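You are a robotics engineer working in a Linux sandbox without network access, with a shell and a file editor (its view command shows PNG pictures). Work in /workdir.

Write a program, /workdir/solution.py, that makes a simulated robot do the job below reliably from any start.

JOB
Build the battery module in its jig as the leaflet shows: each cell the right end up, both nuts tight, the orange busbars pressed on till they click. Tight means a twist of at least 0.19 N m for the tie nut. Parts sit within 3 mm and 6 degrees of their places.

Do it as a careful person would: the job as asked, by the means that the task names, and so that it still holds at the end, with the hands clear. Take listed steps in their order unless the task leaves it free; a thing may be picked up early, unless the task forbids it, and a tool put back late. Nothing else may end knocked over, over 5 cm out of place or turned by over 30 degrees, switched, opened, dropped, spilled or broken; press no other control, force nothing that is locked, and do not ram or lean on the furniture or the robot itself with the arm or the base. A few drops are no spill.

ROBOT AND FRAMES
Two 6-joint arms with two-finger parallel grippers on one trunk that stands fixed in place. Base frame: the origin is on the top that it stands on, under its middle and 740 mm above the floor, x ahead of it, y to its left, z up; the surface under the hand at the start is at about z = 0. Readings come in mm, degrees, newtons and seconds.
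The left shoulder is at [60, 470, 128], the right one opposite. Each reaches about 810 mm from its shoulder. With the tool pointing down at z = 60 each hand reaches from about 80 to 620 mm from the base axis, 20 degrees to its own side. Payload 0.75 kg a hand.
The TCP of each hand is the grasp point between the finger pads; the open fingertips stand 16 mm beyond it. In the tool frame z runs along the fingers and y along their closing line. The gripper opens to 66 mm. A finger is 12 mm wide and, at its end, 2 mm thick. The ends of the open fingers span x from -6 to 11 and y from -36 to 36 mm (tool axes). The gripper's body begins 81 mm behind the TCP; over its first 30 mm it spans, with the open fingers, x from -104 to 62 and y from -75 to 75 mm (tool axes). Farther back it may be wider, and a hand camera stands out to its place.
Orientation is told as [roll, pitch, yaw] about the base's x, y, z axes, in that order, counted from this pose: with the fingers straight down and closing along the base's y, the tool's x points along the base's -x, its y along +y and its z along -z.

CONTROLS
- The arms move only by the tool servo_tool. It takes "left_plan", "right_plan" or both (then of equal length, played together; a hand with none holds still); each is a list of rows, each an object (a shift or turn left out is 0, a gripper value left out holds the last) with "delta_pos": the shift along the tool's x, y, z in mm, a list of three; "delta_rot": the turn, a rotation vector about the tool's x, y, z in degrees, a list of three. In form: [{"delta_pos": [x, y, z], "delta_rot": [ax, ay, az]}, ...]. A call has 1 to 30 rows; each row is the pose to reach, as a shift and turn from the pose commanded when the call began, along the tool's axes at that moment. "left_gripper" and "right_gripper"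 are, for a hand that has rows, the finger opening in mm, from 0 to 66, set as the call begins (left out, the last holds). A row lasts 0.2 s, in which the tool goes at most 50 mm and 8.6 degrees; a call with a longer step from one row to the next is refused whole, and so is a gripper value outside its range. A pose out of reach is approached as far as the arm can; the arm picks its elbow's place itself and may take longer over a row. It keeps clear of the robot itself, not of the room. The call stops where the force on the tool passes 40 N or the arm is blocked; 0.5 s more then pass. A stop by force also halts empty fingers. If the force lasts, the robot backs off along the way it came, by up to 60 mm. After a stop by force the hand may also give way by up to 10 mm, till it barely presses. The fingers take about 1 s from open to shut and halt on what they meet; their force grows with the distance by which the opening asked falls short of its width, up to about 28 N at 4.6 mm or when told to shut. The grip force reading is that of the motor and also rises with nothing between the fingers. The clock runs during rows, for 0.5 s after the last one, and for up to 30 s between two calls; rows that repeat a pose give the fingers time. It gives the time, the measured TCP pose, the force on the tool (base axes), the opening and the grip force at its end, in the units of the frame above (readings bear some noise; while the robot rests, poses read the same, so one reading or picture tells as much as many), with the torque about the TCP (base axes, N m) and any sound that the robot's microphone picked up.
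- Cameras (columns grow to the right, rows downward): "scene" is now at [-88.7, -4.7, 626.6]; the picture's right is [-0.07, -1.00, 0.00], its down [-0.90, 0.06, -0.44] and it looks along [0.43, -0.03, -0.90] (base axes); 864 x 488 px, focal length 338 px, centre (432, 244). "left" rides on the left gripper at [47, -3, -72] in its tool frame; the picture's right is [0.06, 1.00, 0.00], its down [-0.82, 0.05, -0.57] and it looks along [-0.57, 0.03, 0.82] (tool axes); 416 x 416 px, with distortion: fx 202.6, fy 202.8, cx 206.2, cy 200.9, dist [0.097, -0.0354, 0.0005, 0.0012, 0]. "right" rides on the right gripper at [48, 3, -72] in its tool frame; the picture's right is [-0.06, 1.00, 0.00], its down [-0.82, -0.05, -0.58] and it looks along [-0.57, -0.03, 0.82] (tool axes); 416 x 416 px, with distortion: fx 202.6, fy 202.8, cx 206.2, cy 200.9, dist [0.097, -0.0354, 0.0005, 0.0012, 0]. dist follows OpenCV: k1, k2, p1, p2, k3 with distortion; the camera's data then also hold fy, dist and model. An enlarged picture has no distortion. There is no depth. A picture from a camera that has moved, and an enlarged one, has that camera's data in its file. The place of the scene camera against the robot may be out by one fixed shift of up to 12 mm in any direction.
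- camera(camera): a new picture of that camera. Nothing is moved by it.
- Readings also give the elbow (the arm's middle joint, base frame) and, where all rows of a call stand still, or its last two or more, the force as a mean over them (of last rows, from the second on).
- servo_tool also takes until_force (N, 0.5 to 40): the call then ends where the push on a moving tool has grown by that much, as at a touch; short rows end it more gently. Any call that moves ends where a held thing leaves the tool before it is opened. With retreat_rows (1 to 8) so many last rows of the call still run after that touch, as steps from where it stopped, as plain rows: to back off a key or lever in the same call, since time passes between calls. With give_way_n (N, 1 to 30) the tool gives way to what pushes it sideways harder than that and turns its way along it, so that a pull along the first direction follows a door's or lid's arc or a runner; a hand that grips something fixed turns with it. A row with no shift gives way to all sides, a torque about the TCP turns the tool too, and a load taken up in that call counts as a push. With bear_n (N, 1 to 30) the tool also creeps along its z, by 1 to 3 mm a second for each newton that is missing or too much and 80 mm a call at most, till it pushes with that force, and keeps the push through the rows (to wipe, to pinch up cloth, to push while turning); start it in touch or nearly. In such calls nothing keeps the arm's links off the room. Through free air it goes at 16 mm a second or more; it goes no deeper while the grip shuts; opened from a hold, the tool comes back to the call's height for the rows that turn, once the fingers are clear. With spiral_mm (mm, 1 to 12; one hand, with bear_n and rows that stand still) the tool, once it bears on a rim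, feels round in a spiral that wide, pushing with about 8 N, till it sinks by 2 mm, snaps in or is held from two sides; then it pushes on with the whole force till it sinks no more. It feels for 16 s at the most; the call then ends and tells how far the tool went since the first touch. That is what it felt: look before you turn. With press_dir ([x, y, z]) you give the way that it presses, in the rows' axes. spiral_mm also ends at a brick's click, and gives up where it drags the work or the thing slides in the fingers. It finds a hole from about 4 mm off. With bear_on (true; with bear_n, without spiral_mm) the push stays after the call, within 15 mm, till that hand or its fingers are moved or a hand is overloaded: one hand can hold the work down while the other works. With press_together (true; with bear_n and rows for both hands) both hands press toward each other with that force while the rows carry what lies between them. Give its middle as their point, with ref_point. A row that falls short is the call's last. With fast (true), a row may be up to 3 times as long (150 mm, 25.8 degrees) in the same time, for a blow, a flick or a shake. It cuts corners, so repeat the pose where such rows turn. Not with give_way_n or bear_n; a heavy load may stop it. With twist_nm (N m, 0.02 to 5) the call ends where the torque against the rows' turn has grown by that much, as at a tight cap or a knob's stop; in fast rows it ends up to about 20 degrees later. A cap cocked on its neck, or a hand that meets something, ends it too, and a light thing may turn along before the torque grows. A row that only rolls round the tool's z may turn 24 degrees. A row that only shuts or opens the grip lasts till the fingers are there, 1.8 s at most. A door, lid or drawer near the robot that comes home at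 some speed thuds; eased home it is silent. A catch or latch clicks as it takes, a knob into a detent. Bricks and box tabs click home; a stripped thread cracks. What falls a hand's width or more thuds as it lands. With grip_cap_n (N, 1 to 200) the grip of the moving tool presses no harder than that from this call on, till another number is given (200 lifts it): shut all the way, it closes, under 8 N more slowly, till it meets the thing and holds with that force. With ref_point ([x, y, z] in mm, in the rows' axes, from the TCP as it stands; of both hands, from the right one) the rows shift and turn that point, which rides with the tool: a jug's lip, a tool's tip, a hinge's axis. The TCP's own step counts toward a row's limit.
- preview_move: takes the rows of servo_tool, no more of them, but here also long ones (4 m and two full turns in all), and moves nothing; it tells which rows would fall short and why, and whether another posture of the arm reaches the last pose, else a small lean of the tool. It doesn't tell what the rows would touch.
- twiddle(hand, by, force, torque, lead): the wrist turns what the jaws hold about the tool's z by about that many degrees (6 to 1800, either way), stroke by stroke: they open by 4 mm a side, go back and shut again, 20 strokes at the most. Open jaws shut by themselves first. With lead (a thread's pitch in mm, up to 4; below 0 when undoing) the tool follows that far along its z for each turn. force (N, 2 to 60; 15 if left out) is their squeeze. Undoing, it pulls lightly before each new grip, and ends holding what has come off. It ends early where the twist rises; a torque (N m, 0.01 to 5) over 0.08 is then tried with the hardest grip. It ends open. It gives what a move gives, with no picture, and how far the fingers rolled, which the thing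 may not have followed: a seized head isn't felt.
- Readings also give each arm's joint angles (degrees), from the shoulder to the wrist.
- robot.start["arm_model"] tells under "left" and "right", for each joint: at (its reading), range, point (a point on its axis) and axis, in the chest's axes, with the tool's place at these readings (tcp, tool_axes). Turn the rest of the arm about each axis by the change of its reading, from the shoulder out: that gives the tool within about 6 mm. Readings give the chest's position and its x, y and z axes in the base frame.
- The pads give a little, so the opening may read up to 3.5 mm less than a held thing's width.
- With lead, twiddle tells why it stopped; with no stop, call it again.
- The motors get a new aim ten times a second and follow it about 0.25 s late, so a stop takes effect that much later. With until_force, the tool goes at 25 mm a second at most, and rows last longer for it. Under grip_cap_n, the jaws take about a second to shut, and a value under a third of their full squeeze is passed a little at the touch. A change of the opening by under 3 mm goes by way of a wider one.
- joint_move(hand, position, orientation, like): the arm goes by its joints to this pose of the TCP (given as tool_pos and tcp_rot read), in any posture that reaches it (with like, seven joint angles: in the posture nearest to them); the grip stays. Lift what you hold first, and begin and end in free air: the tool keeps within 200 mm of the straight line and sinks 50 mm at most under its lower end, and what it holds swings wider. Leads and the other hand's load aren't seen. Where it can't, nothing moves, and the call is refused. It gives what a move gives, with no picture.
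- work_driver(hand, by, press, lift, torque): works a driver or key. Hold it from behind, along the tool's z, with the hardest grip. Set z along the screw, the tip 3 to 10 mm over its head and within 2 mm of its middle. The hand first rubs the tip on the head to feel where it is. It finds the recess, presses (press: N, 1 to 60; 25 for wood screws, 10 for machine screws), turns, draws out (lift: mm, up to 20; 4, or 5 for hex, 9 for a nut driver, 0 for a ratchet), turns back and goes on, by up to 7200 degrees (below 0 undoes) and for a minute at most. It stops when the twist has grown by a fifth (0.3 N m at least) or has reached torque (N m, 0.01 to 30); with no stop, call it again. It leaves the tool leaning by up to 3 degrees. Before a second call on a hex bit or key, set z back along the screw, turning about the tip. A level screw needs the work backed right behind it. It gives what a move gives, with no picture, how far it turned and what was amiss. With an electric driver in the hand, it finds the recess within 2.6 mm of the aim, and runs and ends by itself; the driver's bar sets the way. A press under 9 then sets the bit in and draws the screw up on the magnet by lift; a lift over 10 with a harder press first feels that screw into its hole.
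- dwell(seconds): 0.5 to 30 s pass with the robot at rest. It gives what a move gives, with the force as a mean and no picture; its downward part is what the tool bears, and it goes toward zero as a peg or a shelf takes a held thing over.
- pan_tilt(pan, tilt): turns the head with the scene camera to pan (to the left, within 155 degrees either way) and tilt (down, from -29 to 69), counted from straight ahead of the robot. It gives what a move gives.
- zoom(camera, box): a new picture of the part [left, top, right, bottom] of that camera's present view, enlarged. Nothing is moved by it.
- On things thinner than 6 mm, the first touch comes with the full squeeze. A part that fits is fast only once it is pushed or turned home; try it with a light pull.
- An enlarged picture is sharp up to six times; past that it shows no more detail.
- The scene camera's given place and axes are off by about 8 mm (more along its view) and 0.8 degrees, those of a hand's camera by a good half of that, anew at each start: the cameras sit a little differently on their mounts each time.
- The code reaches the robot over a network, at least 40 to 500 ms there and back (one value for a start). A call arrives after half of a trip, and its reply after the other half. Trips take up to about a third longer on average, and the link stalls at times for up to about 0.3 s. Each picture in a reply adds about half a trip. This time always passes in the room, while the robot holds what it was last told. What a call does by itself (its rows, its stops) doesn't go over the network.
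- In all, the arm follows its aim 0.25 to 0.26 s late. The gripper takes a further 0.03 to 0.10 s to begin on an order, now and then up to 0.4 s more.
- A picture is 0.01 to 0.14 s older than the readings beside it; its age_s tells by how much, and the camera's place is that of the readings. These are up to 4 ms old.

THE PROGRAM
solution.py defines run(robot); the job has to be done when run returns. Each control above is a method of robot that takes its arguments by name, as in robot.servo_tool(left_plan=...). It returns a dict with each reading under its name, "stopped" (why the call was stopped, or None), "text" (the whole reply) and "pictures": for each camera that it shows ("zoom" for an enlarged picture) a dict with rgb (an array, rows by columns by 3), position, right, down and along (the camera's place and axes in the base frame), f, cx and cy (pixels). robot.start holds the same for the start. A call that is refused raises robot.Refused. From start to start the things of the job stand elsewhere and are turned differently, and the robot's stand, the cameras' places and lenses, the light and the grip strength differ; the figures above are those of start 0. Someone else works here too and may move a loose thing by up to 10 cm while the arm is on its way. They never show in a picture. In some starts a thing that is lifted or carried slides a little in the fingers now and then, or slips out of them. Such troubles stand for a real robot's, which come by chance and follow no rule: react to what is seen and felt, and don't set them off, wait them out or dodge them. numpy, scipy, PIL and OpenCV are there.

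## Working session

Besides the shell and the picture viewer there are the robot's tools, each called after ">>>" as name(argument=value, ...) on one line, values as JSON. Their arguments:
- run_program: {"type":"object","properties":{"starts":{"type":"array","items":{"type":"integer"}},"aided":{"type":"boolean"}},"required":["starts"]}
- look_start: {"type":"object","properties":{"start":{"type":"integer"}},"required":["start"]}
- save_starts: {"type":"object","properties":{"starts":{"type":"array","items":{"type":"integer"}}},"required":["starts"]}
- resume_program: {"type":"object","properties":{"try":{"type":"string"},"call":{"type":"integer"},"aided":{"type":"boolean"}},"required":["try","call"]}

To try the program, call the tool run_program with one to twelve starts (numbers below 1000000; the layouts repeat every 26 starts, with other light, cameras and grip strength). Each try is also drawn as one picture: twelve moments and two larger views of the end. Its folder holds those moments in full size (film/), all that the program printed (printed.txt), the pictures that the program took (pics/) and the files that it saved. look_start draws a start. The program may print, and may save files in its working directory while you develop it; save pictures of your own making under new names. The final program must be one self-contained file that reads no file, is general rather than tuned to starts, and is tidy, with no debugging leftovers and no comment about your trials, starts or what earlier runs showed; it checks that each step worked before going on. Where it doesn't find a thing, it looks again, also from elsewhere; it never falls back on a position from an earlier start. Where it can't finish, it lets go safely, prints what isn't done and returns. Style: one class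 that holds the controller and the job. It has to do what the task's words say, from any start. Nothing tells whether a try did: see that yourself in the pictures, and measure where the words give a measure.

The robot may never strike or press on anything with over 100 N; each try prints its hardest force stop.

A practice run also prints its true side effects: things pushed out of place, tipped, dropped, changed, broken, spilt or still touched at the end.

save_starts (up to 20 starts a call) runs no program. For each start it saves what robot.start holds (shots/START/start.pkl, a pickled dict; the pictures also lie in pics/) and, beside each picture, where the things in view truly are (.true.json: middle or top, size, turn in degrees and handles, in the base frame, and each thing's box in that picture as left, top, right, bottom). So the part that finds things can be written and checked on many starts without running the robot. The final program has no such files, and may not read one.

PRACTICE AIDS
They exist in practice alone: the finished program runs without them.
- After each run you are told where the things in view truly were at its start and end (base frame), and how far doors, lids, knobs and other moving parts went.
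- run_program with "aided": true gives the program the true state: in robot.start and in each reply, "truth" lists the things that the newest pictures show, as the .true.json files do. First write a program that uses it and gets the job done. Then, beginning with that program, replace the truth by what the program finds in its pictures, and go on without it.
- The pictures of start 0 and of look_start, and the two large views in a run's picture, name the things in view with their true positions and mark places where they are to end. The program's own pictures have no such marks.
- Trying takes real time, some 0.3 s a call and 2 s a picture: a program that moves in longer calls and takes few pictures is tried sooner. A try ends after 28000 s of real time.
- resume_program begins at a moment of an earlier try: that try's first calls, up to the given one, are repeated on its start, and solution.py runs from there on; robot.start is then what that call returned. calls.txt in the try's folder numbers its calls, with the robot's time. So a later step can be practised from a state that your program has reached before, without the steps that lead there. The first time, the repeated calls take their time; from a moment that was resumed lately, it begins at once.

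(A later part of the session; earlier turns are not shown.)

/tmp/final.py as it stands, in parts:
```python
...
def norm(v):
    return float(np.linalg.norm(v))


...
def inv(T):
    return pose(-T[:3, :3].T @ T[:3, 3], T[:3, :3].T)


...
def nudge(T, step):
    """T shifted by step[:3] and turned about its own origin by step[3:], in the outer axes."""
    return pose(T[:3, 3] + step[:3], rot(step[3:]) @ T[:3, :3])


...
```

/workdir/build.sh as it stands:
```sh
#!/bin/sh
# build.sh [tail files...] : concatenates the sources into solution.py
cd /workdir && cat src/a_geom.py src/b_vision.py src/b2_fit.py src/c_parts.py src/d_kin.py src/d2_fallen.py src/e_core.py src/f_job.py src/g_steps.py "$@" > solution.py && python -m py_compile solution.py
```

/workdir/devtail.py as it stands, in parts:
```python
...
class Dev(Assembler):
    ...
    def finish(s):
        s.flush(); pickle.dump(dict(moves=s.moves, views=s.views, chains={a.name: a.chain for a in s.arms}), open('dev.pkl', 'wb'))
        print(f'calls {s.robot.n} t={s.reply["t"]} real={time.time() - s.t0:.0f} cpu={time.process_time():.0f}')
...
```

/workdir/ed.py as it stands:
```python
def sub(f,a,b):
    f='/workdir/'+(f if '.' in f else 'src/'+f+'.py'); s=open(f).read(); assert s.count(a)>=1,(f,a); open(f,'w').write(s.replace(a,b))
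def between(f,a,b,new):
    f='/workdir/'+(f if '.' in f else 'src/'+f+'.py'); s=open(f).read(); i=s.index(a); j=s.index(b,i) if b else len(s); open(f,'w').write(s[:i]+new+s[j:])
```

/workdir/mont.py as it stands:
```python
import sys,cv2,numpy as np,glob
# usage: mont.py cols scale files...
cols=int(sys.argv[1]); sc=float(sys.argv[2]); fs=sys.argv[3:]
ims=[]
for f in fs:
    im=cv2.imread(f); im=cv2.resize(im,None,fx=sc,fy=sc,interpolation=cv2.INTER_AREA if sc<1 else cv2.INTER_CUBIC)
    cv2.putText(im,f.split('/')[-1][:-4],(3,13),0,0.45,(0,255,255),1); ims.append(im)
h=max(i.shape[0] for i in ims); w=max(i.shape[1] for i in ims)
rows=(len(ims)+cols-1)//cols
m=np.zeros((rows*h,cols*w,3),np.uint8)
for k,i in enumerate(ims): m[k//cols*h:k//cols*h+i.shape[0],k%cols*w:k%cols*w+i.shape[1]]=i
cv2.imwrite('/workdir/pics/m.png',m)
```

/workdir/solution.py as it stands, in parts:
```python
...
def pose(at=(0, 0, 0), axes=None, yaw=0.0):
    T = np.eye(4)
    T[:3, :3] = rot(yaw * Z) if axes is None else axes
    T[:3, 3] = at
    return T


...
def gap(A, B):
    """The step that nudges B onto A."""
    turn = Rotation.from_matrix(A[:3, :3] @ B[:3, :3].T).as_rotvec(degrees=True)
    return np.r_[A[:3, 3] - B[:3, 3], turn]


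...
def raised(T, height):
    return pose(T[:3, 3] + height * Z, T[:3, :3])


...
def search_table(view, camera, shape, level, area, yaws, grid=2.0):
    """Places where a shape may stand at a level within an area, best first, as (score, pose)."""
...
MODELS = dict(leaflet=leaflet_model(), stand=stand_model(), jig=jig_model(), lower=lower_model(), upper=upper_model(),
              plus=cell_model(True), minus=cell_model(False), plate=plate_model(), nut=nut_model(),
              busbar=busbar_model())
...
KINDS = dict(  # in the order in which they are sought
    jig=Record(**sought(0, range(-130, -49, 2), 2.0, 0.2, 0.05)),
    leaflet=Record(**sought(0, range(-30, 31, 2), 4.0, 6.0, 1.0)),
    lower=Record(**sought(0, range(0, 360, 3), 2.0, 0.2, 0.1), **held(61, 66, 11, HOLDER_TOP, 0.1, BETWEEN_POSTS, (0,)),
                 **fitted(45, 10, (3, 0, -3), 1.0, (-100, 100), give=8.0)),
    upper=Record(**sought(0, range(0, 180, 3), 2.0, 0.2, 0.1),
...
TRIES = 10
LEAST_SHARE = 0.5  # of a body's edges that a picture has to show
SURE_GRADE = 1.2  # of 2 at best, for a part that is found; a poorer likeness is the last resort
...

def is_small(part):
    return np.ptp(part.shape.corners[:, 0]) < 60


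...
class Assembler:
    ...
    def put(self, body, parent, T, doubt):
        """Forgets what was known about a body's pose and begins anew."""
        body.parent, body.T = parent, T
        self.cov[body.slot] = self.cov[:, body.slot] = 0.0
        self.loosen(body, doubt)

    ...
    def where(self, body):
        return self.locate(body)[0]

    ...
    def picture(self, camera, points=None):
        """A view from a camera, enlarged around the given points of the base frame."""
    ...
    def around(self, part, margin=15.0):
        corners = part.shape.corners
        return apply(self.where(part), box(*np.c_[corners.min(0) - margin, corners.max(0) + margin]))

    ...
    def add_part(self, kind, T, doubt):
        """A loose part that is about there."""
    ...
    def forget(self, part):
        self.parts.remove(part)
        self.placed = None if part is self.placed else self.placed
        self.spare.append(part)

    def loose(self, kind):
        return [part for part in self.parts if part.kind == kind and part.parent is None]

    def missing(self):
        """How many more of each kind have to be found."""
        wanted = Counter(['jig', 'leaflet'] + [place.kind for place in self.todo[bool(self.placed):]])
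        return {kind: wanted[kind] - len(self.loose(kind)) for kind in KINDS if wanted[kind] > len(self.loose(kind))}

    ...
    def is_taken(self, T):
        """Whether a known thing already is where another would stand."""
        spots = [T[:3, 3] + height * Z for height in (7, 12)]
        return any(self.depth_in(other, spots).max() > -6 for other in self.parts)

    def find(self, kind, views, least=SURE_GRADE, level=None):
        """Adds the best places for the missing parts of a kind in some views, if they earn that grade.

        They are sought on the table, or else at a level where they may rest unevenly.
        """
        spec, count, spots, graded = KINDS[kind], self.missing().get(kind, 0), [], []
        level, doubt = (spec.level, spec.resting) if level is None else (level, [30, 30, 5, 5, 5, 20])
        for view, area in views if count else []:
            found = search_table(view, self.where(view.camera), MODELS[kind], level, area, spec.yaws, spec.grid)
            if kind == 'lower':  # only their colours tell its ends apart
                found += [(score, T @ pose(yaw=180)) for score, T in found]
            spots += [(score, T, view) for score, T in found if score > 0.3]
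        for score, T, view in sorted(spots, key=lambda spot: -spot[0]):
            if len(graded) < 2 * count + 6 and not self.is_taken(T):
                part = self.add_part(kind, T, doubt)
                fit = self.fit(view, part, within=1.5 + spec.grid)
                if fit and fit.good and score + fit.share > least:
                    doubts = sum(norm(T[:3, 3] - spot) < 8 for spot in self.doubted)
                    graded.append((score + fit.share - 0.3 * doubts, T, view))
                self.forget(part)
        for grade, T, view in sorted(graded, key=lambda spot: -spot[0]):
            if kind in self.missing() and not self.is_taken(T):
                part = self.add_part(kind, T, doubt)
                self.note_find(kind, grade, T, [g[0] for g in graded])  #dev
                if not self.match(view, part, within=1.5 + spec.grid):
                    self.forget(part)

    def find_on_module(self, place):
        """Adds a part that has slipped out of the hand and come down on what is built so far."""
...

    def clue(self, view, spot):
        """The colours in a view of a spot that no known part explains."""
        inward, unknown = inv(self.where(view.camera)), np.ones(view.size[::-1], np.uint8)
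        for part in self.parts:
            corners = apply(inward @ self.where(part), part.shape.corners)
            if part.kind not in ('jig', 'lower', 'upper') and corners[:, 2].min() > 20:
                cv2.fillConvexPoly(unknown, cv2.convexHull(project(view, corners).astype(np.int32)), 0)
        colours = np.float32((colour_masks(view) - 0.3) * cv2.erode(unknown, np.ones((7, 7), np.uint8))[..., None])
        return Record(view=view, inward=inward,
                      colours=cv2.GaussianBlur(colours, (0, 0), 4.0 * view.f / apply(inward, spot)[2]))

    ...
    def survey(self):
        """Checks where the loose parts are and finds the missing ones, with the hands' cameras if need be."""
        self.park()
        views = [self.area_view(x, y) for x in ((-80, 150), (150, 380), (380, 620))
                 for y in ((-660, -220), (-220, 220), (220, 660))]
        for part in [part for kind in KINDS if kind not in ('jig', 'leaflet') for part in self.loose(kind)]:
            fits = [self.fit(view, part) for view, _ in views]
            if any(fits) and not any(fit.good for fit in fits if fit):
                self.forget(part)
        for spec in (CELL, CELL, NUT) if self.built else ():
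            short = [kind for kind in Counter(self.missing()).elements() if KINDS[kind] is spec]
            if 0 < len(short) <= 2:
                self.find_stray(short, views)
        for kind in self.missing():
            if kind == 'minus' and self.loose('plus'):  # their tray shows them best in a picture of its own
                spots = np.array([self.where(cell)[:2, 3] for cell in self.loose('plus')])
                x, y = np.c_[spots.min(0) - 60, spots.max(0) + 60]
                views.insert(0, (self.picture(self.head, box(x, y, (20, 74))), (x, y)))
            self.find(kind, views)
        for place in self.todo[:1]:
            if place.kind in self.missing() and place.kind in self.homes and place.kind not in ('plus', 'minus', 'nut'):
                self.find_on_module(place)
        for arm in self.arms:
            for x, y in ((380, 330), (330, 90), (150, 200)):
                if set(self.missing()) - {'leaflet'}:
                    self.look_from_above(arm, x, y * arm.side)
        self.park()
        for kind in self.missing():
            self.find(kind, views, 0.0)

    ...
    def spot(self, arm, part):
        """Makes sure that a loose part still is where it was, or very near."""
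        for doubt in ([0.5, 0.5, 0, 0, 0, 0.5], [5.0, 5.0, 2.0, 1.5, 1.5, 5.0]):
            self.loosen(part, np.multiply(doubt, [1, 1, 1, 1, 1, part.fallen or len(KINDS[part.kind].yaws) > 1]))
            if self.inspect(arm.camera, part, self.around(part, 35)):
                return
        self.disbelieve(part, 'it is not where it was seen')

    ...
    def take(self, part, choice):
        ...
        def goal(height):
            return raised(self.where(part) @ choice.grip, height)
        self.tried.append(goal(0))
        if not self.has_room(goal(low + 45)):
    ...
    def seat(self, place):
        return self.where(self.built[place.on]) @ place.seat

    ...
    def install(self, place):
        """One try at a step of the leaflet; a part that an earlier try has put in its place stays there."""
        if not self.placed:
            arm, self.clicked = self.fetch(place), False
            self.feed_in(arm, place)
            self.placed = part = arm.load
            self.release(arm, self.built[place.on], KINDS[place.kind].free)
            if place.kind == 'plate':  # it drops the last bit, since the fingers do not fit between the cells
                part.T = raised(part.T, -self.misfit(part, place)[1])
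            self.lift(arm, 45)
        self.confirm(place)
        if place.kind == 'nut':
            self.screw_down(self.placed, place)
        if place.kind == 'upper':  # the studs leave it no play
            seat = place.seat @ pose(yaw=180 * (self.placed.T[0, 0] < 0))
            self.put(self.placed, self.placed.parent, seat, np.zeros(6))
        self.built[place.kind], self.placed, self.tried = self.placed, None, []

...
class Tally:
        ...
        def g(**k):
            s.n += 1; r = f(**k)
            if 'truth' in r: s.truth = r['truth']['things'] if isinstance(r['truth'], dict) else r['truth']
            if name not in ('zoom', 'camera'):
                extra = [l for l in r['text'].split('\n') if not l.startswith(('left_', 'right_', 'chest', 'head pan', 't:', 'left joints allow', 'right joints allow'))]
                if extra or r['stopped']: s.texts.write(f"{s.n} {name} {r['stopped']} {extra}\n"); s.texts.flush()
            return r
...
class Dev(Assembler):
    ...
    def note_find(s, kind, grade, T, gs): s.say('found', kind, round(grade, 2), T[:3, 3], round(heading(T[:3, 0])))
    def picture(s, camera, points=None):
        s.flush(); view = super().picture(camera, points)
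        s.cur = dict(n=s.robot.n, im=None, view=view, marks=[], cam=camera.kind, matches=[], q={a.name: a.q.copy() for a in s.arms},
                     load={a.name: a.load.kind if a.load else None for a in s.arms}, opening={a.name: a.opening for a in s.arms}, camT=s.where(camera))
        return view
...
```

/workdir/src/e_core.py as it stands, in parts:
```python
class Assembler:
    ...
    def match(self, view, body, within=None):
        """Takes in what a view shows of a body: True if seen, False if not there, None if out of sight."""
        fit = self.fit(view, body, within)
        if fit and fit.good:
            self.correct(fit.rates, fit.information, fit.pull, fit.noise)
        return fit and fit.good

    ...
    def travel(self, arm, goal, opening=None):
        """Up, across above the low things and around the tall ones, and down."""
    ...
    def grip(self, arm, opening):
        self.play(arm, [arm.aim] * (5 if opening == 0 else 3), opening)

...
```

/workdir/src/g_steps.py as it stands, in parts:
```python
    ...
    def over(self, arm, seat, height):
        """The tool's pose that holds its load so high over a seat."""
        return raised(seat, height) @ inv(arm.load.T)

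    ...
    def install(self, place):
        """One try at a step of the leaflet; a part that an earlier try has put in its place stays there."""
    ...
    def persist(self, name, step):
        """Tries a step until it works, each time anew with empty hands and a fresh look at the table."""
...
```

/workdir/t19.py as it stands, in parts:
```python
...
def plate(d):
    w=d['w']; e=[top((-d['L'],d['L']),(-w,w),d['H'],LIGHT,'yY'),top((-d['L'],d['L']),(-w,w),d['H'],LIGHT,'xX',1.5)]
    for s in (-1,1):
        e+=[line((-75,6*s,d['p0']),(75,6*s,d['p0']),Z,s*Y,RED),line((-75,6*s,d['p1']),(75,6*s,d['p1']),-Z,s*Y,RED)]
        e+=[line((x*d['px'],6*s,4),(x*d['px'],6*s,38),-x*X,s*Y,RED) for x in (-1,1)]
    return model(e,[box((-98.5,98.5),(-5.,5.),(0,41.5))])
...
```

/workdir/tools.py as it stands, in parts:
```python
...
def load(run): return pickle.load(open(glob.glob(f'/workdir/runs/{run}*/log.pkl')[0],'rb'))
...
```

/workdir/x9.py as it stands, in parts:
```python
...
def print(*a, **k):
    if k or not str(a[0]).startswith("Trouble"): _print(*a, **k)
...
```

```bash
cd /workdir && f() { awk -F'[][]' -v a=$2 -v b=$3 '$2>=a && $2<=b' runs/066_start$1/log.txt | grep -v "sees \(plus\|minus\|nut\|leaf\|busbar\|upper\|plate\|jig\)" | cut -c1-150; }; for s in 344 348 349; do echo $s; f $s 52 82 | head -34; done; ls runs/066_start348/v | head -50 | tr '\n' ' '
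```

```text
344
[52] ** MISHAP the lower holder dropped on purpose
[54] r move (contact) to [264.  -70.1 113.5] err=[-1.08 -0.01 -4.02 -0.56  0.31 -0.03] F=[-0.3, 0.7, -5.0] g=10.1 
[55] r move to [ 333.1 -437.2  226.7] err=[ 3.14  2.8  -3.33  0.06  0.38  0.46] F=[5.9, 1.0, 1.7] g=10.1 
[65]    s sees lower14 NO n=331 share=0.50 surp=3.4 step=[-8.55  0.32 10.78 -4.32  5.43 -3.68]
[65]    s sees lower14 NO n=331 share=0.74 surp=4.9 step=[-8.86  0.21 12.24 -2.69 11.78 -2.25]
[65]    s sees lower14 ok n=348 share=0.78 surp=5.2 step=[ 1.26  0.21 12.07 -2.65 11.76 -2.2 ]
[65]    s sees lower14 NO n=348 share=0.72 surp=5.2 step=[ 1.15  0.21 12.22 -2.69 11.78 -2.25]
[65]    s sees lower14 NO n=337 share=0.32 surp=2.1 step=[ 2.45 -1.97 -7.59 -2.52  2.35 -2.11]
[65]    s sees lower14 NO n=338 share=0.38 surp=3.6 step=[ 1.05 -2.7  -4.72 -2.91  8.95 -2.39]
[65]    s sees lower14 ok n=407 share=0.66 surp=3.7 step=[-4.39  0.9   3.62 -2.58  9.67 -2.23]
[65]    s sees lower14 NO n=403 share=0.52 surp=2.7 step=[-4.47  0.26  6.49 -2.19  6.42 -1.95]
[65]    s sees lower14 ok n=418 share=0.80 surp=4.2 step=[-2.8   0.23  2.3  -2.65 11.59 -2.24]
[65]    s sees lower14 NO n=417 share=0.73 surp=4.3 step=[-2.94  0.22  2.44 -2.67 11.69 -2.28]
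[65] found lower 1.23 [257.33 -45.89  20.09] -87
[65]    s sees lower14 ok n=418 share=0.80 surp=4.2 step=[-2.8   0.23  2.3  -2.65 11.59 -2.24]
[65] ** choice lower right 32.3 0.7 0 [ -0.37   0.    21.3   18.82  -0.   179.01]
[66] r move to [257.9 -44.7 114.2] err=[-1.14 -0.25  1.3   0.05 -0.21 -0.21] F=[1.3, 0.8, 3.7] g=66.2 
[67]    r sees lower14 ok n=316 share=0.72 surp=1.9 step=[ 2.99 -0.04 -1.    0.09 -0.02 -0.17]
[68] r move to [260.2 -44.6  66.8] err=[-0.22 -0.51  0.87 -0.09 -0.19  0.12] F=[0.5, 1.5, 3.9] g=66.2 
[69]    r sees lower14 ok n=324 share=0.73 surp=1.7 step=[ 0.33 -0.24 -0.8  -0.04  0.06 -0.07]
[70] r move (contact) to [260.8 -43.9  41. ] err=[0.24 0.64 0.36 0.23 0.02 0.29] F=[0.0, 0.1, 3.4] g=66.2 
[71] ** gripped 22.1 32.8 [0.83 0.86 0.19 0.46 0.   0.37]
[72] r move (contact) to [260.3 -44.8  79.8] err=[-1.03 -1.14 -6.06 -0.58  0.24  0.25] F=[0.9, 0.2, -6.7] g=21.6 
[72] ** MISHAP the lower holder it is not in the hand
[74] r move (contact) to [260.1 -42.9 110.6] err=[-0.59  0.71 -3.58 -0.49  0.11  0.17] F=[0.4, 1.2, -4.4] g=31.7 
[75] r move to [ 332.7 -438.   228.7] err=[ 2.76  2.41 -1.49  0.1   0.33  0.6 ] F=[6.6, 1.6, 2.0] g=31.7 
348
[52] ** MISHAP the lower holder dropped on purpose
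[54] r move (contact) to [267.7   6.1  96.1] err=[ 0.28 -2.89 -5.43 -0.78  0.04 -0.08] F=[-0.4, -1.1, -4.4] g=9.9 
[56] r move to [ 332.3 -438.7  227.1] err=[ 2.39  1.4  -2.95 -0.2   0.54  0.36] F=[7.2, 1.1, 2.7] g=9.9 
[66]    s sees lower14 ok n=312 share=0.87 surp=4.0 step=[-7.72 -1.28 10.06  0.06 -9.99  0.44]
[66]    s sees lower14 NO n=314 share=0.75 surp=4.0 step=[-8.11 -1.34 10.56 -0.05 -9.83  0.38]
[66]    s sees lower14 NO n=300 share=0.62 surp=4.0 step=[-8.46 -1.56 11.41  0.11 -9.67  0.48]
[66]    s sees lower14 NO n=310 share=0.59 surp=4.0 step=[-8.35 -1.53 11.29  0.16 -9.74  0.47]
[66]    s sees lower14 NO n=340 share=0.34 surp=1.6 step=[-7.46  1.37  5.46  1.5   0.78  0.39]
[66]    s sees lower14 NO n=342 share=0.54 surp=3.8 step=[-5.85  1.1   9.66  0.3  -9.65  0.55]
[66]    s sees lower14 NO n=354 share=0.21 surp=2.4 step=[-1.43 -3.36  0.12 -5.13 -2.96 -2.29]
[66]    s sees lower14 NO n=348 share=0.46 surp=3.8 step=[-5.9  -0.66  9.24  0.46 -9.48 -2.48]
[66] found lower 1.33 [287.4   14.34  10.1 ] -99
[66]    s sees lower14 ok n=312 share=0.87 surp=4.0 step=[-7.72 -1.28 10.06  0.06 -9.99  0.44]
[66] ** choice lower right 22.6 0.6 0 [ -0.37   0.    21.3   18.82  -0.   179.01]
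[68] r move to [278.1  11.  108.7] err=[ 1.23 -2.4  -0.96 -0.1  -0.1  -0.16] F=[0.7, 1.9, 3.5] g=65.9 
[69]    r sees lower14 ok n=325 share=0.86 surp=1.5 step=[-0.86  1.01  0.49 -0.32 -0.11 -0.22]
[70] r move to [278.2  12.   64.5] err=[ 0.23 -1.66 -0.15  0.15  0.18 -0.09] F=[0.5, 0.4, 2.9] g=65.9 
[71]    r sees lower14 ok n=331 share=0.76 surp=1.1 step=[-0.38  0.51  0.31  0.06 -0.01  0.1 ]
[72] r move to [277.9  12.2  63.5] err=[-0.37 -1.26 -0.86 -0.54 -0.14  0.07] F=[-1.1, -5.6, 1.6] g=65.9 
[73] r move to [277.8  13.2  63.7] err=[-0.48 -0.34 -0.75 -0.12  0.32  0.09] F=[0.7, 2.7, -1.8] g=65.9 
[74] r move (contact) to [277.1  19.3  55. ] err=[-1.36  5.58 15.85  1.43 -0.52 -0.04] F=[-1.5, 1.6, 17.3] g=65.9 
[75] r move to [277.2  13.7  37.7] err=[-1.11  0.17 -1.73 -0.04  0.1  -0.01] F=[-2.6, -5.5, -0.4] g=65.9 
[76] r move to [279.4  13.   39.2] err=[ 1.11 -0.51 -0.2  -0.34  0.09  0.17] F=[-0.7, -0.6, -3.7] g=65.9 
[77] r move to [277.8  13.9  39.5] err=[-0.5   0.41  0.1  -0.04  0.08 -0.03] F=[3.5, 9.4, -1.2] g=65.9 
[78] ** gripped 21.7 32.9 [-3.45  2.19  1.4   0.16  0.07  0.27]
[79] r move (contact) to [273.8  13.8  80.7] err=[-0.93 -2.   -5.14 -0.45  0.2  -0.23] F=[-0.3, -1.1, -6.9] g=21.7 
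[79] ** MISHAP the lower holder it is not in the hand
[81] r move (contact) to [273.8  15.2 114.5] err=[-0.14 -0.77 -1.58 -0.18  0.11 -0.05] F=[0.1, -2.1, -5.3] g=31.4 
349
[53] ** MISHAP the lower holder dropped on purpose
[55] r move (contact) to [213.4 -31.8 107.5] err=[-0.33 -2.44 -5.28 -0.75  0.13  0.19] F=[-0.4, 0.1, -5.7] g=9.8 
[56] r move to [ 329.7 -438.7  224.4] err=[-0.27  1.39 -5.68 -0.06  0.37  0.16] F=[6.0, 1.2, 0.1] g=9.8 
[66]    s sees lower14 ok n=389 share=0.86 surp=4.4 step=[ -3.07  -0.31  11.12   2.37 -10.77  -0.87]
[66]    s sees lower14 NO n=389 share=0.79 surp=4.4 step=[ -3.23  -0.32  11.3    2.3  -10.62  -0.91]
[66]    s sees lower14 NO n=387 share=0.59 surp=4.3 step=[ -1.79   1.73  10.53   2.38 -10.44  -0.9 ]
[66]    s sees lower14 NO n=387 share=0.57 surp=4.3 step=[ -1.7    1.65  10.37   2.22 -10.43  -0.98]
[66] found lower 1.27 [230.29 -27.41  10.04] -90
[66]    s sees lower14 ok n=389 share=0.86 surp=4.4 step=[ -3.07  -0.31  11.12   2.37 -10.77  -0.87]
[66] ** choice lower left 27.4 0.4 0 [  0.37  -0.    21.3   -0.   -12.    -0.  ]
[68] l move to [222.2 -28.7 110.3] err=[-1.82  0.36 -0.29 -0.    0.03 -0.03] F=[0.8, -2.9, 3.6] g=65.7 
[69]    l sees lower14 ok n=316 share=0.91 surp=1.5 step=[-0.05  1.02 -0.51 -0.32 -0.36 -0.11]
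[70] l move to [223.5 -29.   65.5] err=[ 0.07 -1.2   0.05  0.13  0.11  0.03] F=[0.7, -2.4, 3.1] g=65.7 
[71]    l sees lower14 ok n=301 share=0.87 surp=1.1 step=[ 0.5   0.22  0.31 -0.08  0.02 -0.02]
[72] l move to [223.5 -28.3  63.4] err=[-0.52 -0.5  -2.1   0.3  -0.09 -0.02] F=[3.1, -12.0, 0.0] g=65.7 
[73] l move (contact) to [223.5 -28.3  40.6] err=[-0.55 -0.47  0.09  0.19  0.03  0.1 ] F=[-0.3, -2.9, 3.4] g=65.9 
[74] ** gripped 21.6 33.1 [-1.44 -0.34 -2.02  0.09  0.22  0.06]
[75] l move (contact) to [222.6 -26.2  78.8] err=[-0.08  1.93 -4.68  0.62  0.04  0.29] F=[0.0, 0.6, -7.7] g=21.6 
[75] ** MISHAP the lower holder it is not in the hand
[77] l move (contact) to [222.7 -27.4 112.1] err=[-0.27  0.79 -2.09  0.21 -0.03 -0.02] F=[0.0, 1.4, -6.0] g=31.9 
[79] l move to [332.6 437.2 230. ] err=[ 1.68 -2.72  0.04 -0.11 -0.24 -0.12] F=[-0.3, 0.0, -2.5] g=31.9 
0007.jpg 0008.jpg 0009.jpg 0010.jpg 0011.jpg 0012.jpg 0013.jpg 0014.jpg 0015.jpg 0016.jpg 0018.jpg 0020.jpg 0022.jpg 0024.jpg 0026.jpg 0029.jpg 0031.jpg 0033.jpg 0035.jpg 0037.jpg 0041.jpg 0043.jpg 0048.jpg 0057.jpg 0058.jpg 0059.jpg 0060.jpg 0061.jpg 0062.jpg 0063.jpg 0064.jpg 0065.jpg 0066.jpg 0069.jpg 0071.jpg 0084.jpg 0085.jpg 0086.jpg 0087.jpg 0088.jpg 0089.jpg 0090.jpg 0091.jpg 0092.jpg 0093.jpg 0096.jpg 0098.jpg 0100.jpg 0105.jpg 0110.jpg 
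```

```bash
cd /workdir && python mont.py 3 0.8 runs/066_start348/v/0066.jpg runs/066_start348/v/0071.jpg runs/066_start348/v/0093.jpg runs/066_start349/v/0066.jpg runs/066_start349/v/0071.jpg runs/066_start342/v/0071.jpg
```

```text
(no output)
```

View /workdir/pics/m.png

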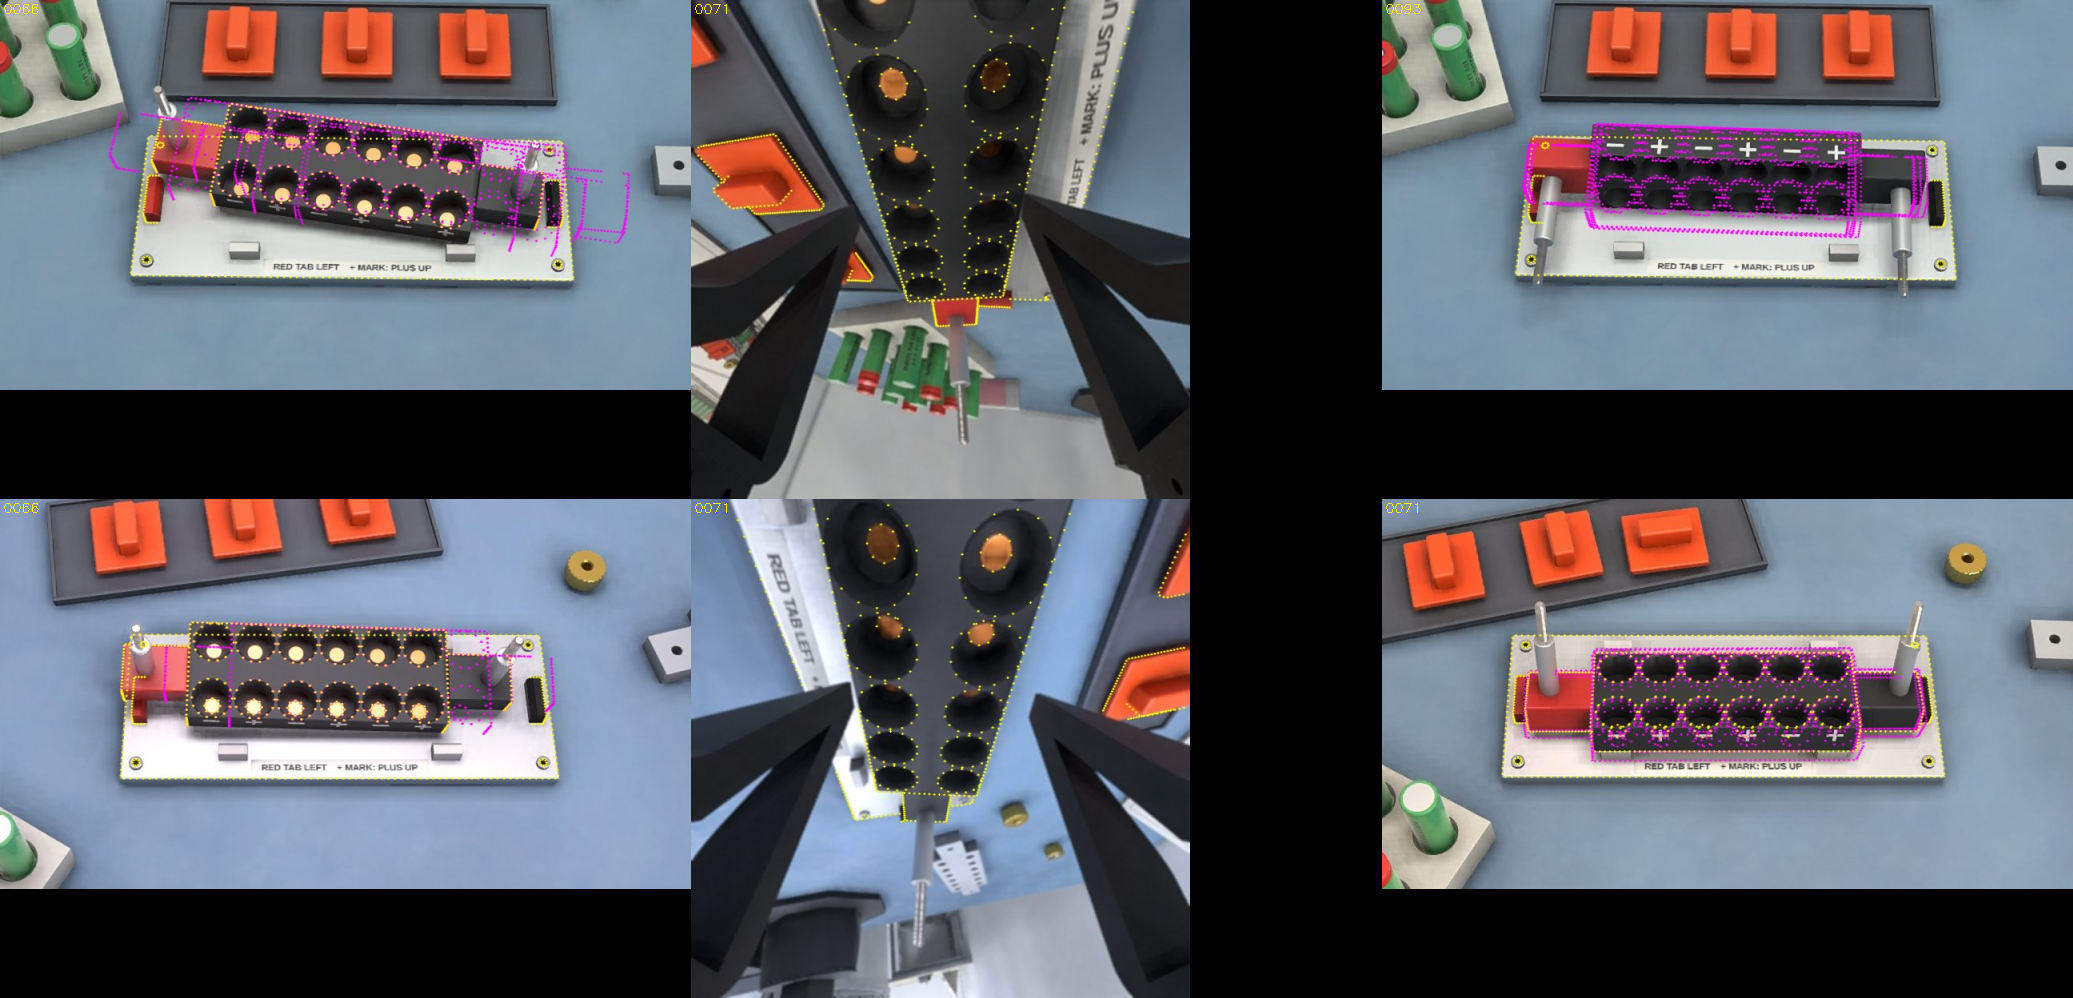

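```bash
cd /workdir && f() { awk -F'[][]' -v a=$2 -v b=$3 '$2>=a && $2<=b' runs/066_start$1/log.txt | grep "$4" | cut -c1-150; }; for s in 340 341 343 345 346 347; do echo $s; f $s 420 530 "found\|verified.*plate\|MISHAP" | head -8; done; f 340 481 492 "sees plate" | head -20;  echo; f 347 531 600 "found\|MISHAP\|sees upper\|choice" | head -40
```

```text
340
[481] ** MISHAP the cooling plate dropped on purpose
[494] found plate 1.45 [ 602. -250.    0.] 165
[494] ** MISHAP the cooling plate there is no room to take it
[503] found plate 1.15 [ 602. -250.    0.] 165
[503] ** MISHAP the cooling plate there is no room to take it
[512] found plate 0.84 [ 602. -250.    0.] 165
[512] ** MISHAP the cooling plate there is no room to take it
[521] found plate 0.55 [ 602. -250.    0.] 165
341
[430] ** MISHAP the cooling plate dropped on purpose
[444] found plate 1.35 [274.63  59.11  31.78] 90
[448] ** verified True plate [-1.47  0.28 -0.28  0.29  0.34 -0.12] 1.5 0.2
[463] ** MISHAP the upper holder dropped on purpose
[476] found upper 1.37 [154.  62.   0.] 87
[486] ** MISHAP the upper holder it sits badly in the hand
343
[463] ** MISHAP the cooling plate dropped on purpose
[476] found plate 1.37 [273.24  58.64  32.27] 90
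[480] ** verified True plate [ 1.12 -0.18  0.36 -0.12 -1.51 -1.03] 2.0 2.6
[493] ** MISHAP the upper holder dropped on purpose
[507] found upper 1.87 [272.91  59.13  75.24] 90
345
[436] ** MISHAP the cooling plate dropped on purpose
[449] found plate 1.42 [267.39   7.04  32.23] 90
[453] ** verified True plate [-0.41 -1.24  2.6   0.85 -0.32 -0.26] 1.7 3.1
[465] ** MISHAP the upper holder dropped on purpose
[478] found upper 1.71 [257.64   7.13  89.19] 90
346
[463] ** MISHAP the cooling plate dropped on purpose
[476] found plate 1.32 [273.12  10.98  32.16] 90
[482] ** verified True plate [ 0.57 -0.09 -0.04  0.41  0.32  0.32] 0.8 0.4
[485] ** MISHAP the upper holder it is not where it was seen
[497] found upper 1.88 [ 348. -260.    0.] 90
[517] ** MISHAP the upper holder dropped on purpose
[530] found upper 1.81 [271.01   9.43  75.09] 90
347
[467] ** MISHAP the cooling plate dropped on purpose
[480] found plate 1.49 [586. 188.   0.] 12
[480] ** MISHAP the cooling plate there is no room to take it
[489] found plate 1.49 [596. 190.   0.] 12
[489] ** MISHAP the cooling plate there is no room to take it
[498] found plate 1.49 [576. 186.   0.] 12
[501] ** MISHAP the cooling plate it is not where it was seen
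[514] found plate 1.33 [217.43 -39.02  32.08] 90

[533] ** MISHAP the upper holder dropped on purpose
[545]    s sees upper15 ok n=362 share=0.63 surp=0.5 step=[ 0.56 -0.19 -0.78 -0.01 -0.01 -0.8 ]
[545]    s sees upper15 NO n=362 share=0.34 surp=0.5 step=[ 0.91  0.37 -0.81  0.   -0.01 -0.82]
[545]    s sees upper15 NO n=362 share=0.33 surp=0.7 step=[ 2.32  0.19 -0.78  0.   -0.01 -0.79]
[545]    s sees upper15 NO n=362 share=0.27 surp=0.5 step=[ 1.07  0.87 -0.31  0.01 -0.   -0.7 ]
[545] found upper 1.27 [ 62. -30.   0.] 87
[545]    s sees upper15 ok n=362 share=0.63 surp=0.5 step=[ 0.56 -0.19 -0.78 -0.01 -0.01 -0.8 ]
[545] ** choice upper right 162.7 0.3 180 [ 24.99   0.    19.31  21.94  -0.   178.66]
[548]    r sees upper15 NO n=301 share=0.50 surp=3.6 step=[ 0.31  3.95  0.14 -0.1   0.05 -0.1 ]
[549]    r sees upper15 NO n=299 share=0.48 surp=1.4 step=[ 0.65  4.27 -0.01 -1.16 -1.23 -0.18]
[549] ** MISHAP the upper holder it is not where it was seen
[562]    s sees upper15 ok n=362 share=0.63 surp=0.5 step=[ 0.65 -0.24 -0.81 -0.01 -0.   -0.78]
[562]    s sees upper15 NO n=362 share=0.34 surp=0.5 step=[ 0.97  0.35 -0.75 -0.   -0.01 -0.81]
[562]    s sees upper15 ok n=362 share=0.63 surp=5.3 step=[ -1.36 -18.21  -0.76  -0.01  -0.    -0.78]
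[562]    s sees upper15 NO n=362 share=0.28 surp=0.5 step=[ 1.15  0.8  -0.29  0.01 -0.01 -0.66]
[562] found upper 0.98 [ 62. -30.   0.] 87
[562]    s sees upper15 ok n=362 share=0.63 surp=0.5 step=[ 0.65 -0.24 -0.81 -0.01 -0.   -0.78]
[562] ** choice upper right 172.4 0.3 180 [ 24.99   0.    19.31  21.94  -0.   178.66]
[565]    r sees upper15 NO n=301 share=0.47 surp=3.7 step=[ 0.11  4.15  0.18  0.01  0.09 -0.01]
[566]    r sees upper15 NO n=301 share=0.48 surp=2.2 step=[ 0.88  8.6  -1.15 -1.94  0.26 -0.21]
[566] ** MISHAP the upper holder it is not where it was seen
[579]    s sees upper15 ok n=362 share=0.64 surp=0.5 step=[ 0.65 -0.26 -0.74 -0.01 -0.   -0.78]
[579]    s sees upper15 NO n=362 share=0.34 surp=0.5 step=[ 0.96  0.31 -0.61  0.   -0.01 -0.8 ]
[579]    s sees upper15 NO n=362 share=0.34 surp=2.4 step=[ 0.47  8.04 -1.02 -0.   -0.01 -0.78]
[579]    s sees upper15 NO n=362 share=0.27 surp=0.5 step=[ 1.2   0.7  -0.52  0.01 -0.01 -0.7 ]
[579] found upper 0.68 [ 62. -30.   0.] 87
[579]    s sees upper15 ok n=362 share=0.64 surp=0.5 step=[ 0.65 -0.26 -0.74 -0.01 -0.   -0.78]
[579] ** choice upper right 182.3 0.3 180 [ 24.99   0.    19.31  21.94  -0.   178.66]
[582]    r sees upper15 NO n=300 share=0.48 surp=3.9 step=[ 0.3   4.38  0.02 -0.    0.04 -0.07]
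[583]    r sees upper15 NO n=299 share=0.48 surp=1.5 step=[ 0.79  4.57 -0.2  -1.2  -1.34 -0.16]
[583] ** MISHAP the upper holder it is not where it was seen
[596]    s sees upper15 ok n=362 share=0.63 surp=0.4 step=[ 0.65 -0.28 -0.7  -0.01 -0.   -0.78]
[596]    s sees upper15 NO n=362 share=0.34 surp=0.4 step=[ 0.95  0.37 -0.49 -0.   -0.01 -0.8 ]
[596]    s sees upper15 ok n=362 share=0.63 surp=5.3 step=[ -1.36 -18.25  -0.66  -0.01  -0.    -0.78]
[596]    s sees upper15 NO n=362 share=0.27 surp=0.5 step=[ 1.23  0.65 -0.53  0.01 -0.01 -0.67]
[596] found upper 0.38 [ 62. -30.   0.] 87
[596]    s sees upper15 ok n=362 share=0.63 surp=0.4 step=[ 0.65 -0.28 -0.7  -0.01 -0.   -0.78]
[596] ** choice upper right 192.2 0.3 180 [ 24.99   0.    19.31  21.94  -0.   178.66]
[599]    r sees upper15 ok n=301 share=0.50 surp=3.8 step=[0.2  4.27 0.3  0.02 0.08 0.01]
[600] ** MISHAP the upper holder the right arm did not get where it was sent
```

```bash
cd /workdir && cat > t66.py <<'E'
import glob,re,collections,numpy as np
from scipy.spatial.transform import Rotation as R
out=collections.defaultdict(list)
for f in sorted(glob.glob('runs/0[4-6]*/log.txt')):
    if f.split('/')[1][:3] in ('045','046','048','049','051','066','061'): continue
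    kind=None; prev=None
    for l in open(f):
        m=re.match(r'\[(\d+)\] \*\* choice (\w+) .*\[(.*)\]',l)
        if m: kind=m[2]; prev=None; k=0; g=np.array(m[3].split(),float)
        m=re.match(r'\[(\d+)\] \*\* in hand \[(.*)\]',l)
        if m and kind:
            v=np.array(m[2].split(),float); k+=1
            if prev is not None and k==2:
                d=v[:3]-prev[:3]; a=np.degrees((R.from_rotvec(v[3:],degrees=True)*R.from_rotvec(prev[3:],degrees=True).inv()).magnitude())
                out[kind].append((np.linalg.norm(d),a,f.split('/')[1],m[1],d.round(1)))
            prev=v
for k,v in out.items():
    d=np.array([x[0] for x in v]); print(k,len(v),np.percentile(d,[50,90,99]).round(1))
    for x in sorted(v,key=lambda x:-x[0])[:6]: print('    ',round(x[0],1),round(x[1],1),*x[2:])
E
python t66.py
```

```text
lower 60 [0.1 0.3 0.5]
     0.5 0.4 047_start142 52 [-0.   0.2  0.4]
     0.4 0.1 047_start140 53 [ 0.4  0.  -0.1]
     0.4 0.1 058_start218 53 [ 0.4  0.  -0.1]
     0.4 0.2 058_start208 52 [-0.2  0.1  0.3]
     0.4 0.1 041_start62 53 [ 0.3  0.  -0.1]
     0.4 0.2 056_start46 59 [ 0.4  0.  -0. ]
minus 336 [0.4 0.7 3.9]
     7.3 3.4 056_start39 164 [ 6.2 -0.5 -4. ]
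     7.2 2.8 047_start131 166 [ 5.9  0.5 -4.1]
     4.8 2.3 047_start142 151 [-1.3  0.5  4.6]
     4.2 1.8 064_start337 171 [ 3.5  0.4 -2.4]
     3.4 1.8 056_start39 88 [ 2.8  0.9 -1.7]
     3.3 1.8 041_start63 197 [ 2.7 -0.2 -1.9]
plus 337 [0.4 0.7 2.3]
     4.4 1.2 064_start319 265 [1.4 1.2 4. ]
     2.5 0.9 047_start137 248 [0.1 0.4 2.5]
     2.5 1.8 041_start52 303 [-1.  -0.4  2.2]
     2.3 1.8 056_start185 362 [ 2.2  0.4 -0.5]
     2.3 1.4 064_start313 281 [ 2.   0.1 -1. ]
     1.7 1.1 056_start22 296 [ 1.5 -0.2 -0.8]
plate 57 [0.8 1.6 2.4]
     2.7 5.3 064_start319 382 [-1.8  0.2  2. ]
     2.2 0.3 056_start47 375 [ 1.3 -0.2 -1.7]
     2.1 0.6 058_start211 380 [ 1.4 -0.1 -1.5]
     2.1 0.5 056_start185 391 [ 1.2  0.  -1.7]
     2.0 1.2 064_start315 364 [ 0.8 -0.7 -1.7]
     1.6 0.3 056_start22 369 [ 0.9 -0.2 -1.4]
upper 58 [0.1 0.3 1.9]
     3.7 0.3 041_start52 425 [0.5 0.  3.7]
     0.5 0.1 058_start208 438 [-0.2  0.1  0.4]
     0.4 0.2 047_start138 482 [-0.1  0.1  0.4]
     0.4 0.1 047_start136 445 [-0.1  0.1  0.4]
     0.4 0.2 047_start142 470 [-0.1  0.   0.4]
     0.4 0.2 058_start210 438 [-0.1  0.1  0.3]
nut 109 [0.2 0.3 0.5]
     1.0 0.7 064_start311 588 [0.6 0.  0.8]
     0.5 0.1 047_start139 638 [ 0.4 -0.   0.3]
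     0.4 0.3 064_start319 597 [ 0.2  0.  -0.4]
     0.4 0.3 058_start209 582 [ 0.1 -0.  -0.4]
     0.4 0.0 064_start308 581 [ 0.2 -0.1 -0.4]
     0.4 0.2 056_start22 576 [ 0.2 -0.  -0.3]
busbar 176 [0.4 0.7 4.8]
     8.4 3.0 058_start214 762 [ 1.7 -0.9  8.2]
     6.0 0.7 041_start60 825 [ 0.5 -0.2  5.9]
     4.3 1.8 058_start217 823 [ 0.5 -0.3  4.3]
     2.3 9.6 041_start54 791 [ 2.2 -0.2  0.1]
     1.4 0.6 058_start217 879 [-1.  -0.5  0.8]
     1.1 0.4 047_start136 855 [ 0.9 -0.5  0.5]
```

```bash
cd /workdir && python - <<'E'
from ed import *
between('f_job','    def find(self, kind','    def clue(self','''    def find(self, kind, views, least=SURE_GRADE, perches=()):
        """Adds the best places for the missing parts of a kind, if they earn that grade.

        They are sought in views of the table, and on perches above it, where they may rest unevenly.
        """
        spec, count, spots, graded = KINDS[kind], self.missing().get(kind, 0), [], []
        searches = [(view, area, spec.level, spec.resting) for view, area in views]
        for view, area, level, doubt in searches + [(*perch, UNEVEN) for perch in perches] if count else []:
            found = search_table(view, self.where(view.camera), MODELS[kind], level, area, spec.yaws, spec.grid)
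            if kind == 'lower':  # only their colours tell its ends apart
                found += [(score, T @ pose(yaw=180)) for score, T in found]
            spots += [(score, T, doubt, view) for score, T in found if score > 0.3]
        for score, T, doubt, view in sorted(spots, key=lambda spot: -spot[0]):
            if len(graded) < 2 * count + 6 and not self.is_taken(T):
                part = self.add_part(kind, T, doubt)
                fit = self.fit(view, part, within=1.5 + spec.grid)
                doubts = sum(norm(T[:3, 3] - spot) < length(part) / 3 for spot in self.doubted)
                if fit and fit.good and score + fit.share - 0.3 * doubts > least:
                    graded.append((score + fit.share - 0.3 * doubts, T, doubt, view))
                self.forget(part)
        for grade, T, doubt, view in sorted(graded, key=lambda spot: -spot[0]):
            if kind in self.missing() and not self.is_taken(T):
                part = self.add_part(kind, T, doubt)
                self.note_find(kind, grade, T, [g[0] for g in graded])  #dev
                if not self.match(view, part, within=1.5 + spec.grid):
                    self.forget(part)

    def perches(self, kind):
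        """A view, an area and a level for each way in which a flat part may have come down on the module."""
        place = self.todo[0]
        if kind != place.kind or kind not in self.homes or len(KINDS[kind].yaws) == 1:
            return []
        jig, level = self.built['jig'], self.seat(place)[2, 3]
        view = self.picture(self.head, np.vstack([self.around(jig, 50), self.around(jig, 50) + level * Z]))
        self.match(view, jig)
        area = np.c_[self.around(jig).min(0), self.around(jig).max(0)][:2]
        return [(view, area, level + share * KINDS[kind].mouth) for share in (0, 0.5, 1)]

''')
sub('f_job','''            self.find(kind, views)
        for place in self.todo[:1]:
            if place.kind in self.missing() and place.kind in self.homes and place.kind not in ('plus', 'minus', 'nut'):
                self.find_on_module(place)
''','''            self.find(kind, views, SURE_GRADE, self.perches(kind))
''')
sub('f_job',"self.find(kind, views, 0.0)","self.find(kind, views, 0.0, self.perches(kind))")
sub('f_job','''        place = self.todo[0]
        if kind != place.kind or kind not in self.homes or len(KINDS[kind].yaws) == 1:
            return []
        jig, level = self.built['jig'], self.seat(place)[2, 3]
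''','''        if kind not in self.homes or kind != self.todo[0].kind or len(KINDS[kind].yaws) == 1:
            return []
        jig, level = self.built['jig'], self.seat(self.todo[0])[2, 3]
''')
sub('d_kin','''def is_small(part):
    return np.ptp(part.shape.corners[:, 0]) < 60
''','''def length(part):
    return np.ptp(part.shape.corners[:, 0])


def is_small(part):
    return length(part) < 60
''')
sub('d_kin',"LEAST_SHARE = 0.5","UNEVEN = [30.0, 30.0, 5.0, 7.0, 7.0, 20.0]  # how unsure the pose of a part is that has dropped onto others\nLEAST_SHARE = 0.5")
sub('g_steps','''            return raised(self.where(part) @ choice.grip, height)
''','''            T = self.where(part) @ choice.grip
            return pose(height * (Z - T[2, 1] * T[:3, 1])) @ T  # the part stays midway between the fingers
''')
sub('g_steps','''        if not self.placed:
            arm, self.clicked''','''        for plate in self.loose('plate') if place.kind == 'plate' else ():
            if norm(gap(plate.T, self.seat(place))[:3]) < 15:  # it has slipped in between the cells
                self.put(plate, self.built[place.on], place.seat, np.full(6, 2.0))
                self.placed = plate
        if not self.placed:
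            arm, self.clicked''')
E
./build.sh; grep -n "def perches" -A12 solution.py; grep -n "missing()" solution.py | head -20
```

```text
1216:    def perches(self, kind):
1217-        """A view, an area and a level for each way in which a flat part may have come down on the module."""
1218-        if kind not in self.homes or kind != self.todo[0].kind or len(KINDS[kind].yaws) == 1:
1219-            return []
1220-        jig, level = self.built['jig'], self.seat(self.todo[0])[2, 3]
1221-        view = self.picture(self.head, np.vstack([self.around(jig, 50), self.around(jig, 50) + level * Z]))
1222-        self.match(view, jig)
1223-        area = np.c_[self.around(jig).min(0), self.around(jig).max(0)][:2]
1224-        return [(view, area, level + share * KINDS[kind].mouth) for share in (0, 0.5, 1)]
1225-
1226-    def clue(self, view, spot):
1227-        """The colours in a view of a spot that no known part explains."""
1228-        inward, unknown = inv(self.where(view.camera)), np.ones(view.size[::-1], np.uint8)
1194:        spec, count, spots, graded = KINDS[kind], self.missing().get(kind, 0), [], []
1210:            if kind in self.missing() and not self.is_taken(T):
1322:            short = [kind for kind in Counter(self.missing()).elements() if KINDS[kind] is spec]
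1325:        for kind in self.missing():
1333:                if set(self.missing()) - {'leaflet'}:
1336:        for kind in self.missing():
1346:        for kind in self.missing():
```

```bash
cd /workdir && cat > x16.py <<'E'


class Dropper(Dev):
    """drops parts on purpose: plan = {kind: [stage for each carry]}"""
    def __init__(s, robot, plan):
        super().__init__(robot)
        s.rng = np.random.default_rng(int(abs(robot.start['left_tool_pos'][0] * 1000 + robot.start['pictures']['scene']['rgb'].mean() * 1000)))
        s.plan, s.stage = plan, None
    def drop(s, arm):
        print('drop', arm.load.kind, s.stage, (inv(s.seat(s.todo[0])) @ s.where(arm.load))[:3, 3].round(), 'call', s.robot.n)
        s.stage = None
        s.grip(arm, min(66, arm.opening + 5)); s.grip(arm, 0)
        raise RuntimeError('dropped on purpose')
    def feed_in(s, arm, place):
        s.stage = s.rng.choice(s.plan[place.kind].pop(0).split()) if s.plan.get(place.kind) else None
        spec = KINDS[place.kind]
        if s.stage == 'near':
            off = s.rng.normal(size=2) * (14, 8)
            s.travel(arm, s.over(arm, s.seat(place) @ pose((*off, 0), yaw=s.rng.normal() * 8), spec.approach + s.rng.uniform(0, 15)))
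            s.drop(arm)
        if s.stage == 'way':
            A, B = s.where(arm.tool), s.over(arm, s.seat(place), 0)
            T = nudge(A, s.rng.uniform(0, 0.85) * gap(B, A))
            s.travel(arm, raised(T, 127 - (T @ arm.load.T)[2, 3]))
            s.drop(arm)
        super().feed_in(arm, place)
    def line_up(s, arm, place, height, tolerance):
        if s.stage == 'approach': s.drop(arm)
        super().line_up(arm, place, height, tolerance)
        if s.stage == 'mouth' and tolerance < 2: s.drop(arm)
E
cat > x16a.py <<'E'
def run(robot):
    s = Dropper(robot, dict(lower=['approach', 'near', 'near']))
    s.todo_all = s.todo; s.built_stop = True
    try:
        s.persist('the jig', s.set_up)
        print('worked', s.persist('lower', lambda: s.install(s.todo[0])))
    finally: s.finish()
E
./build.sh devtail.py x16.py x16a.py
```

```text
(no output)
```

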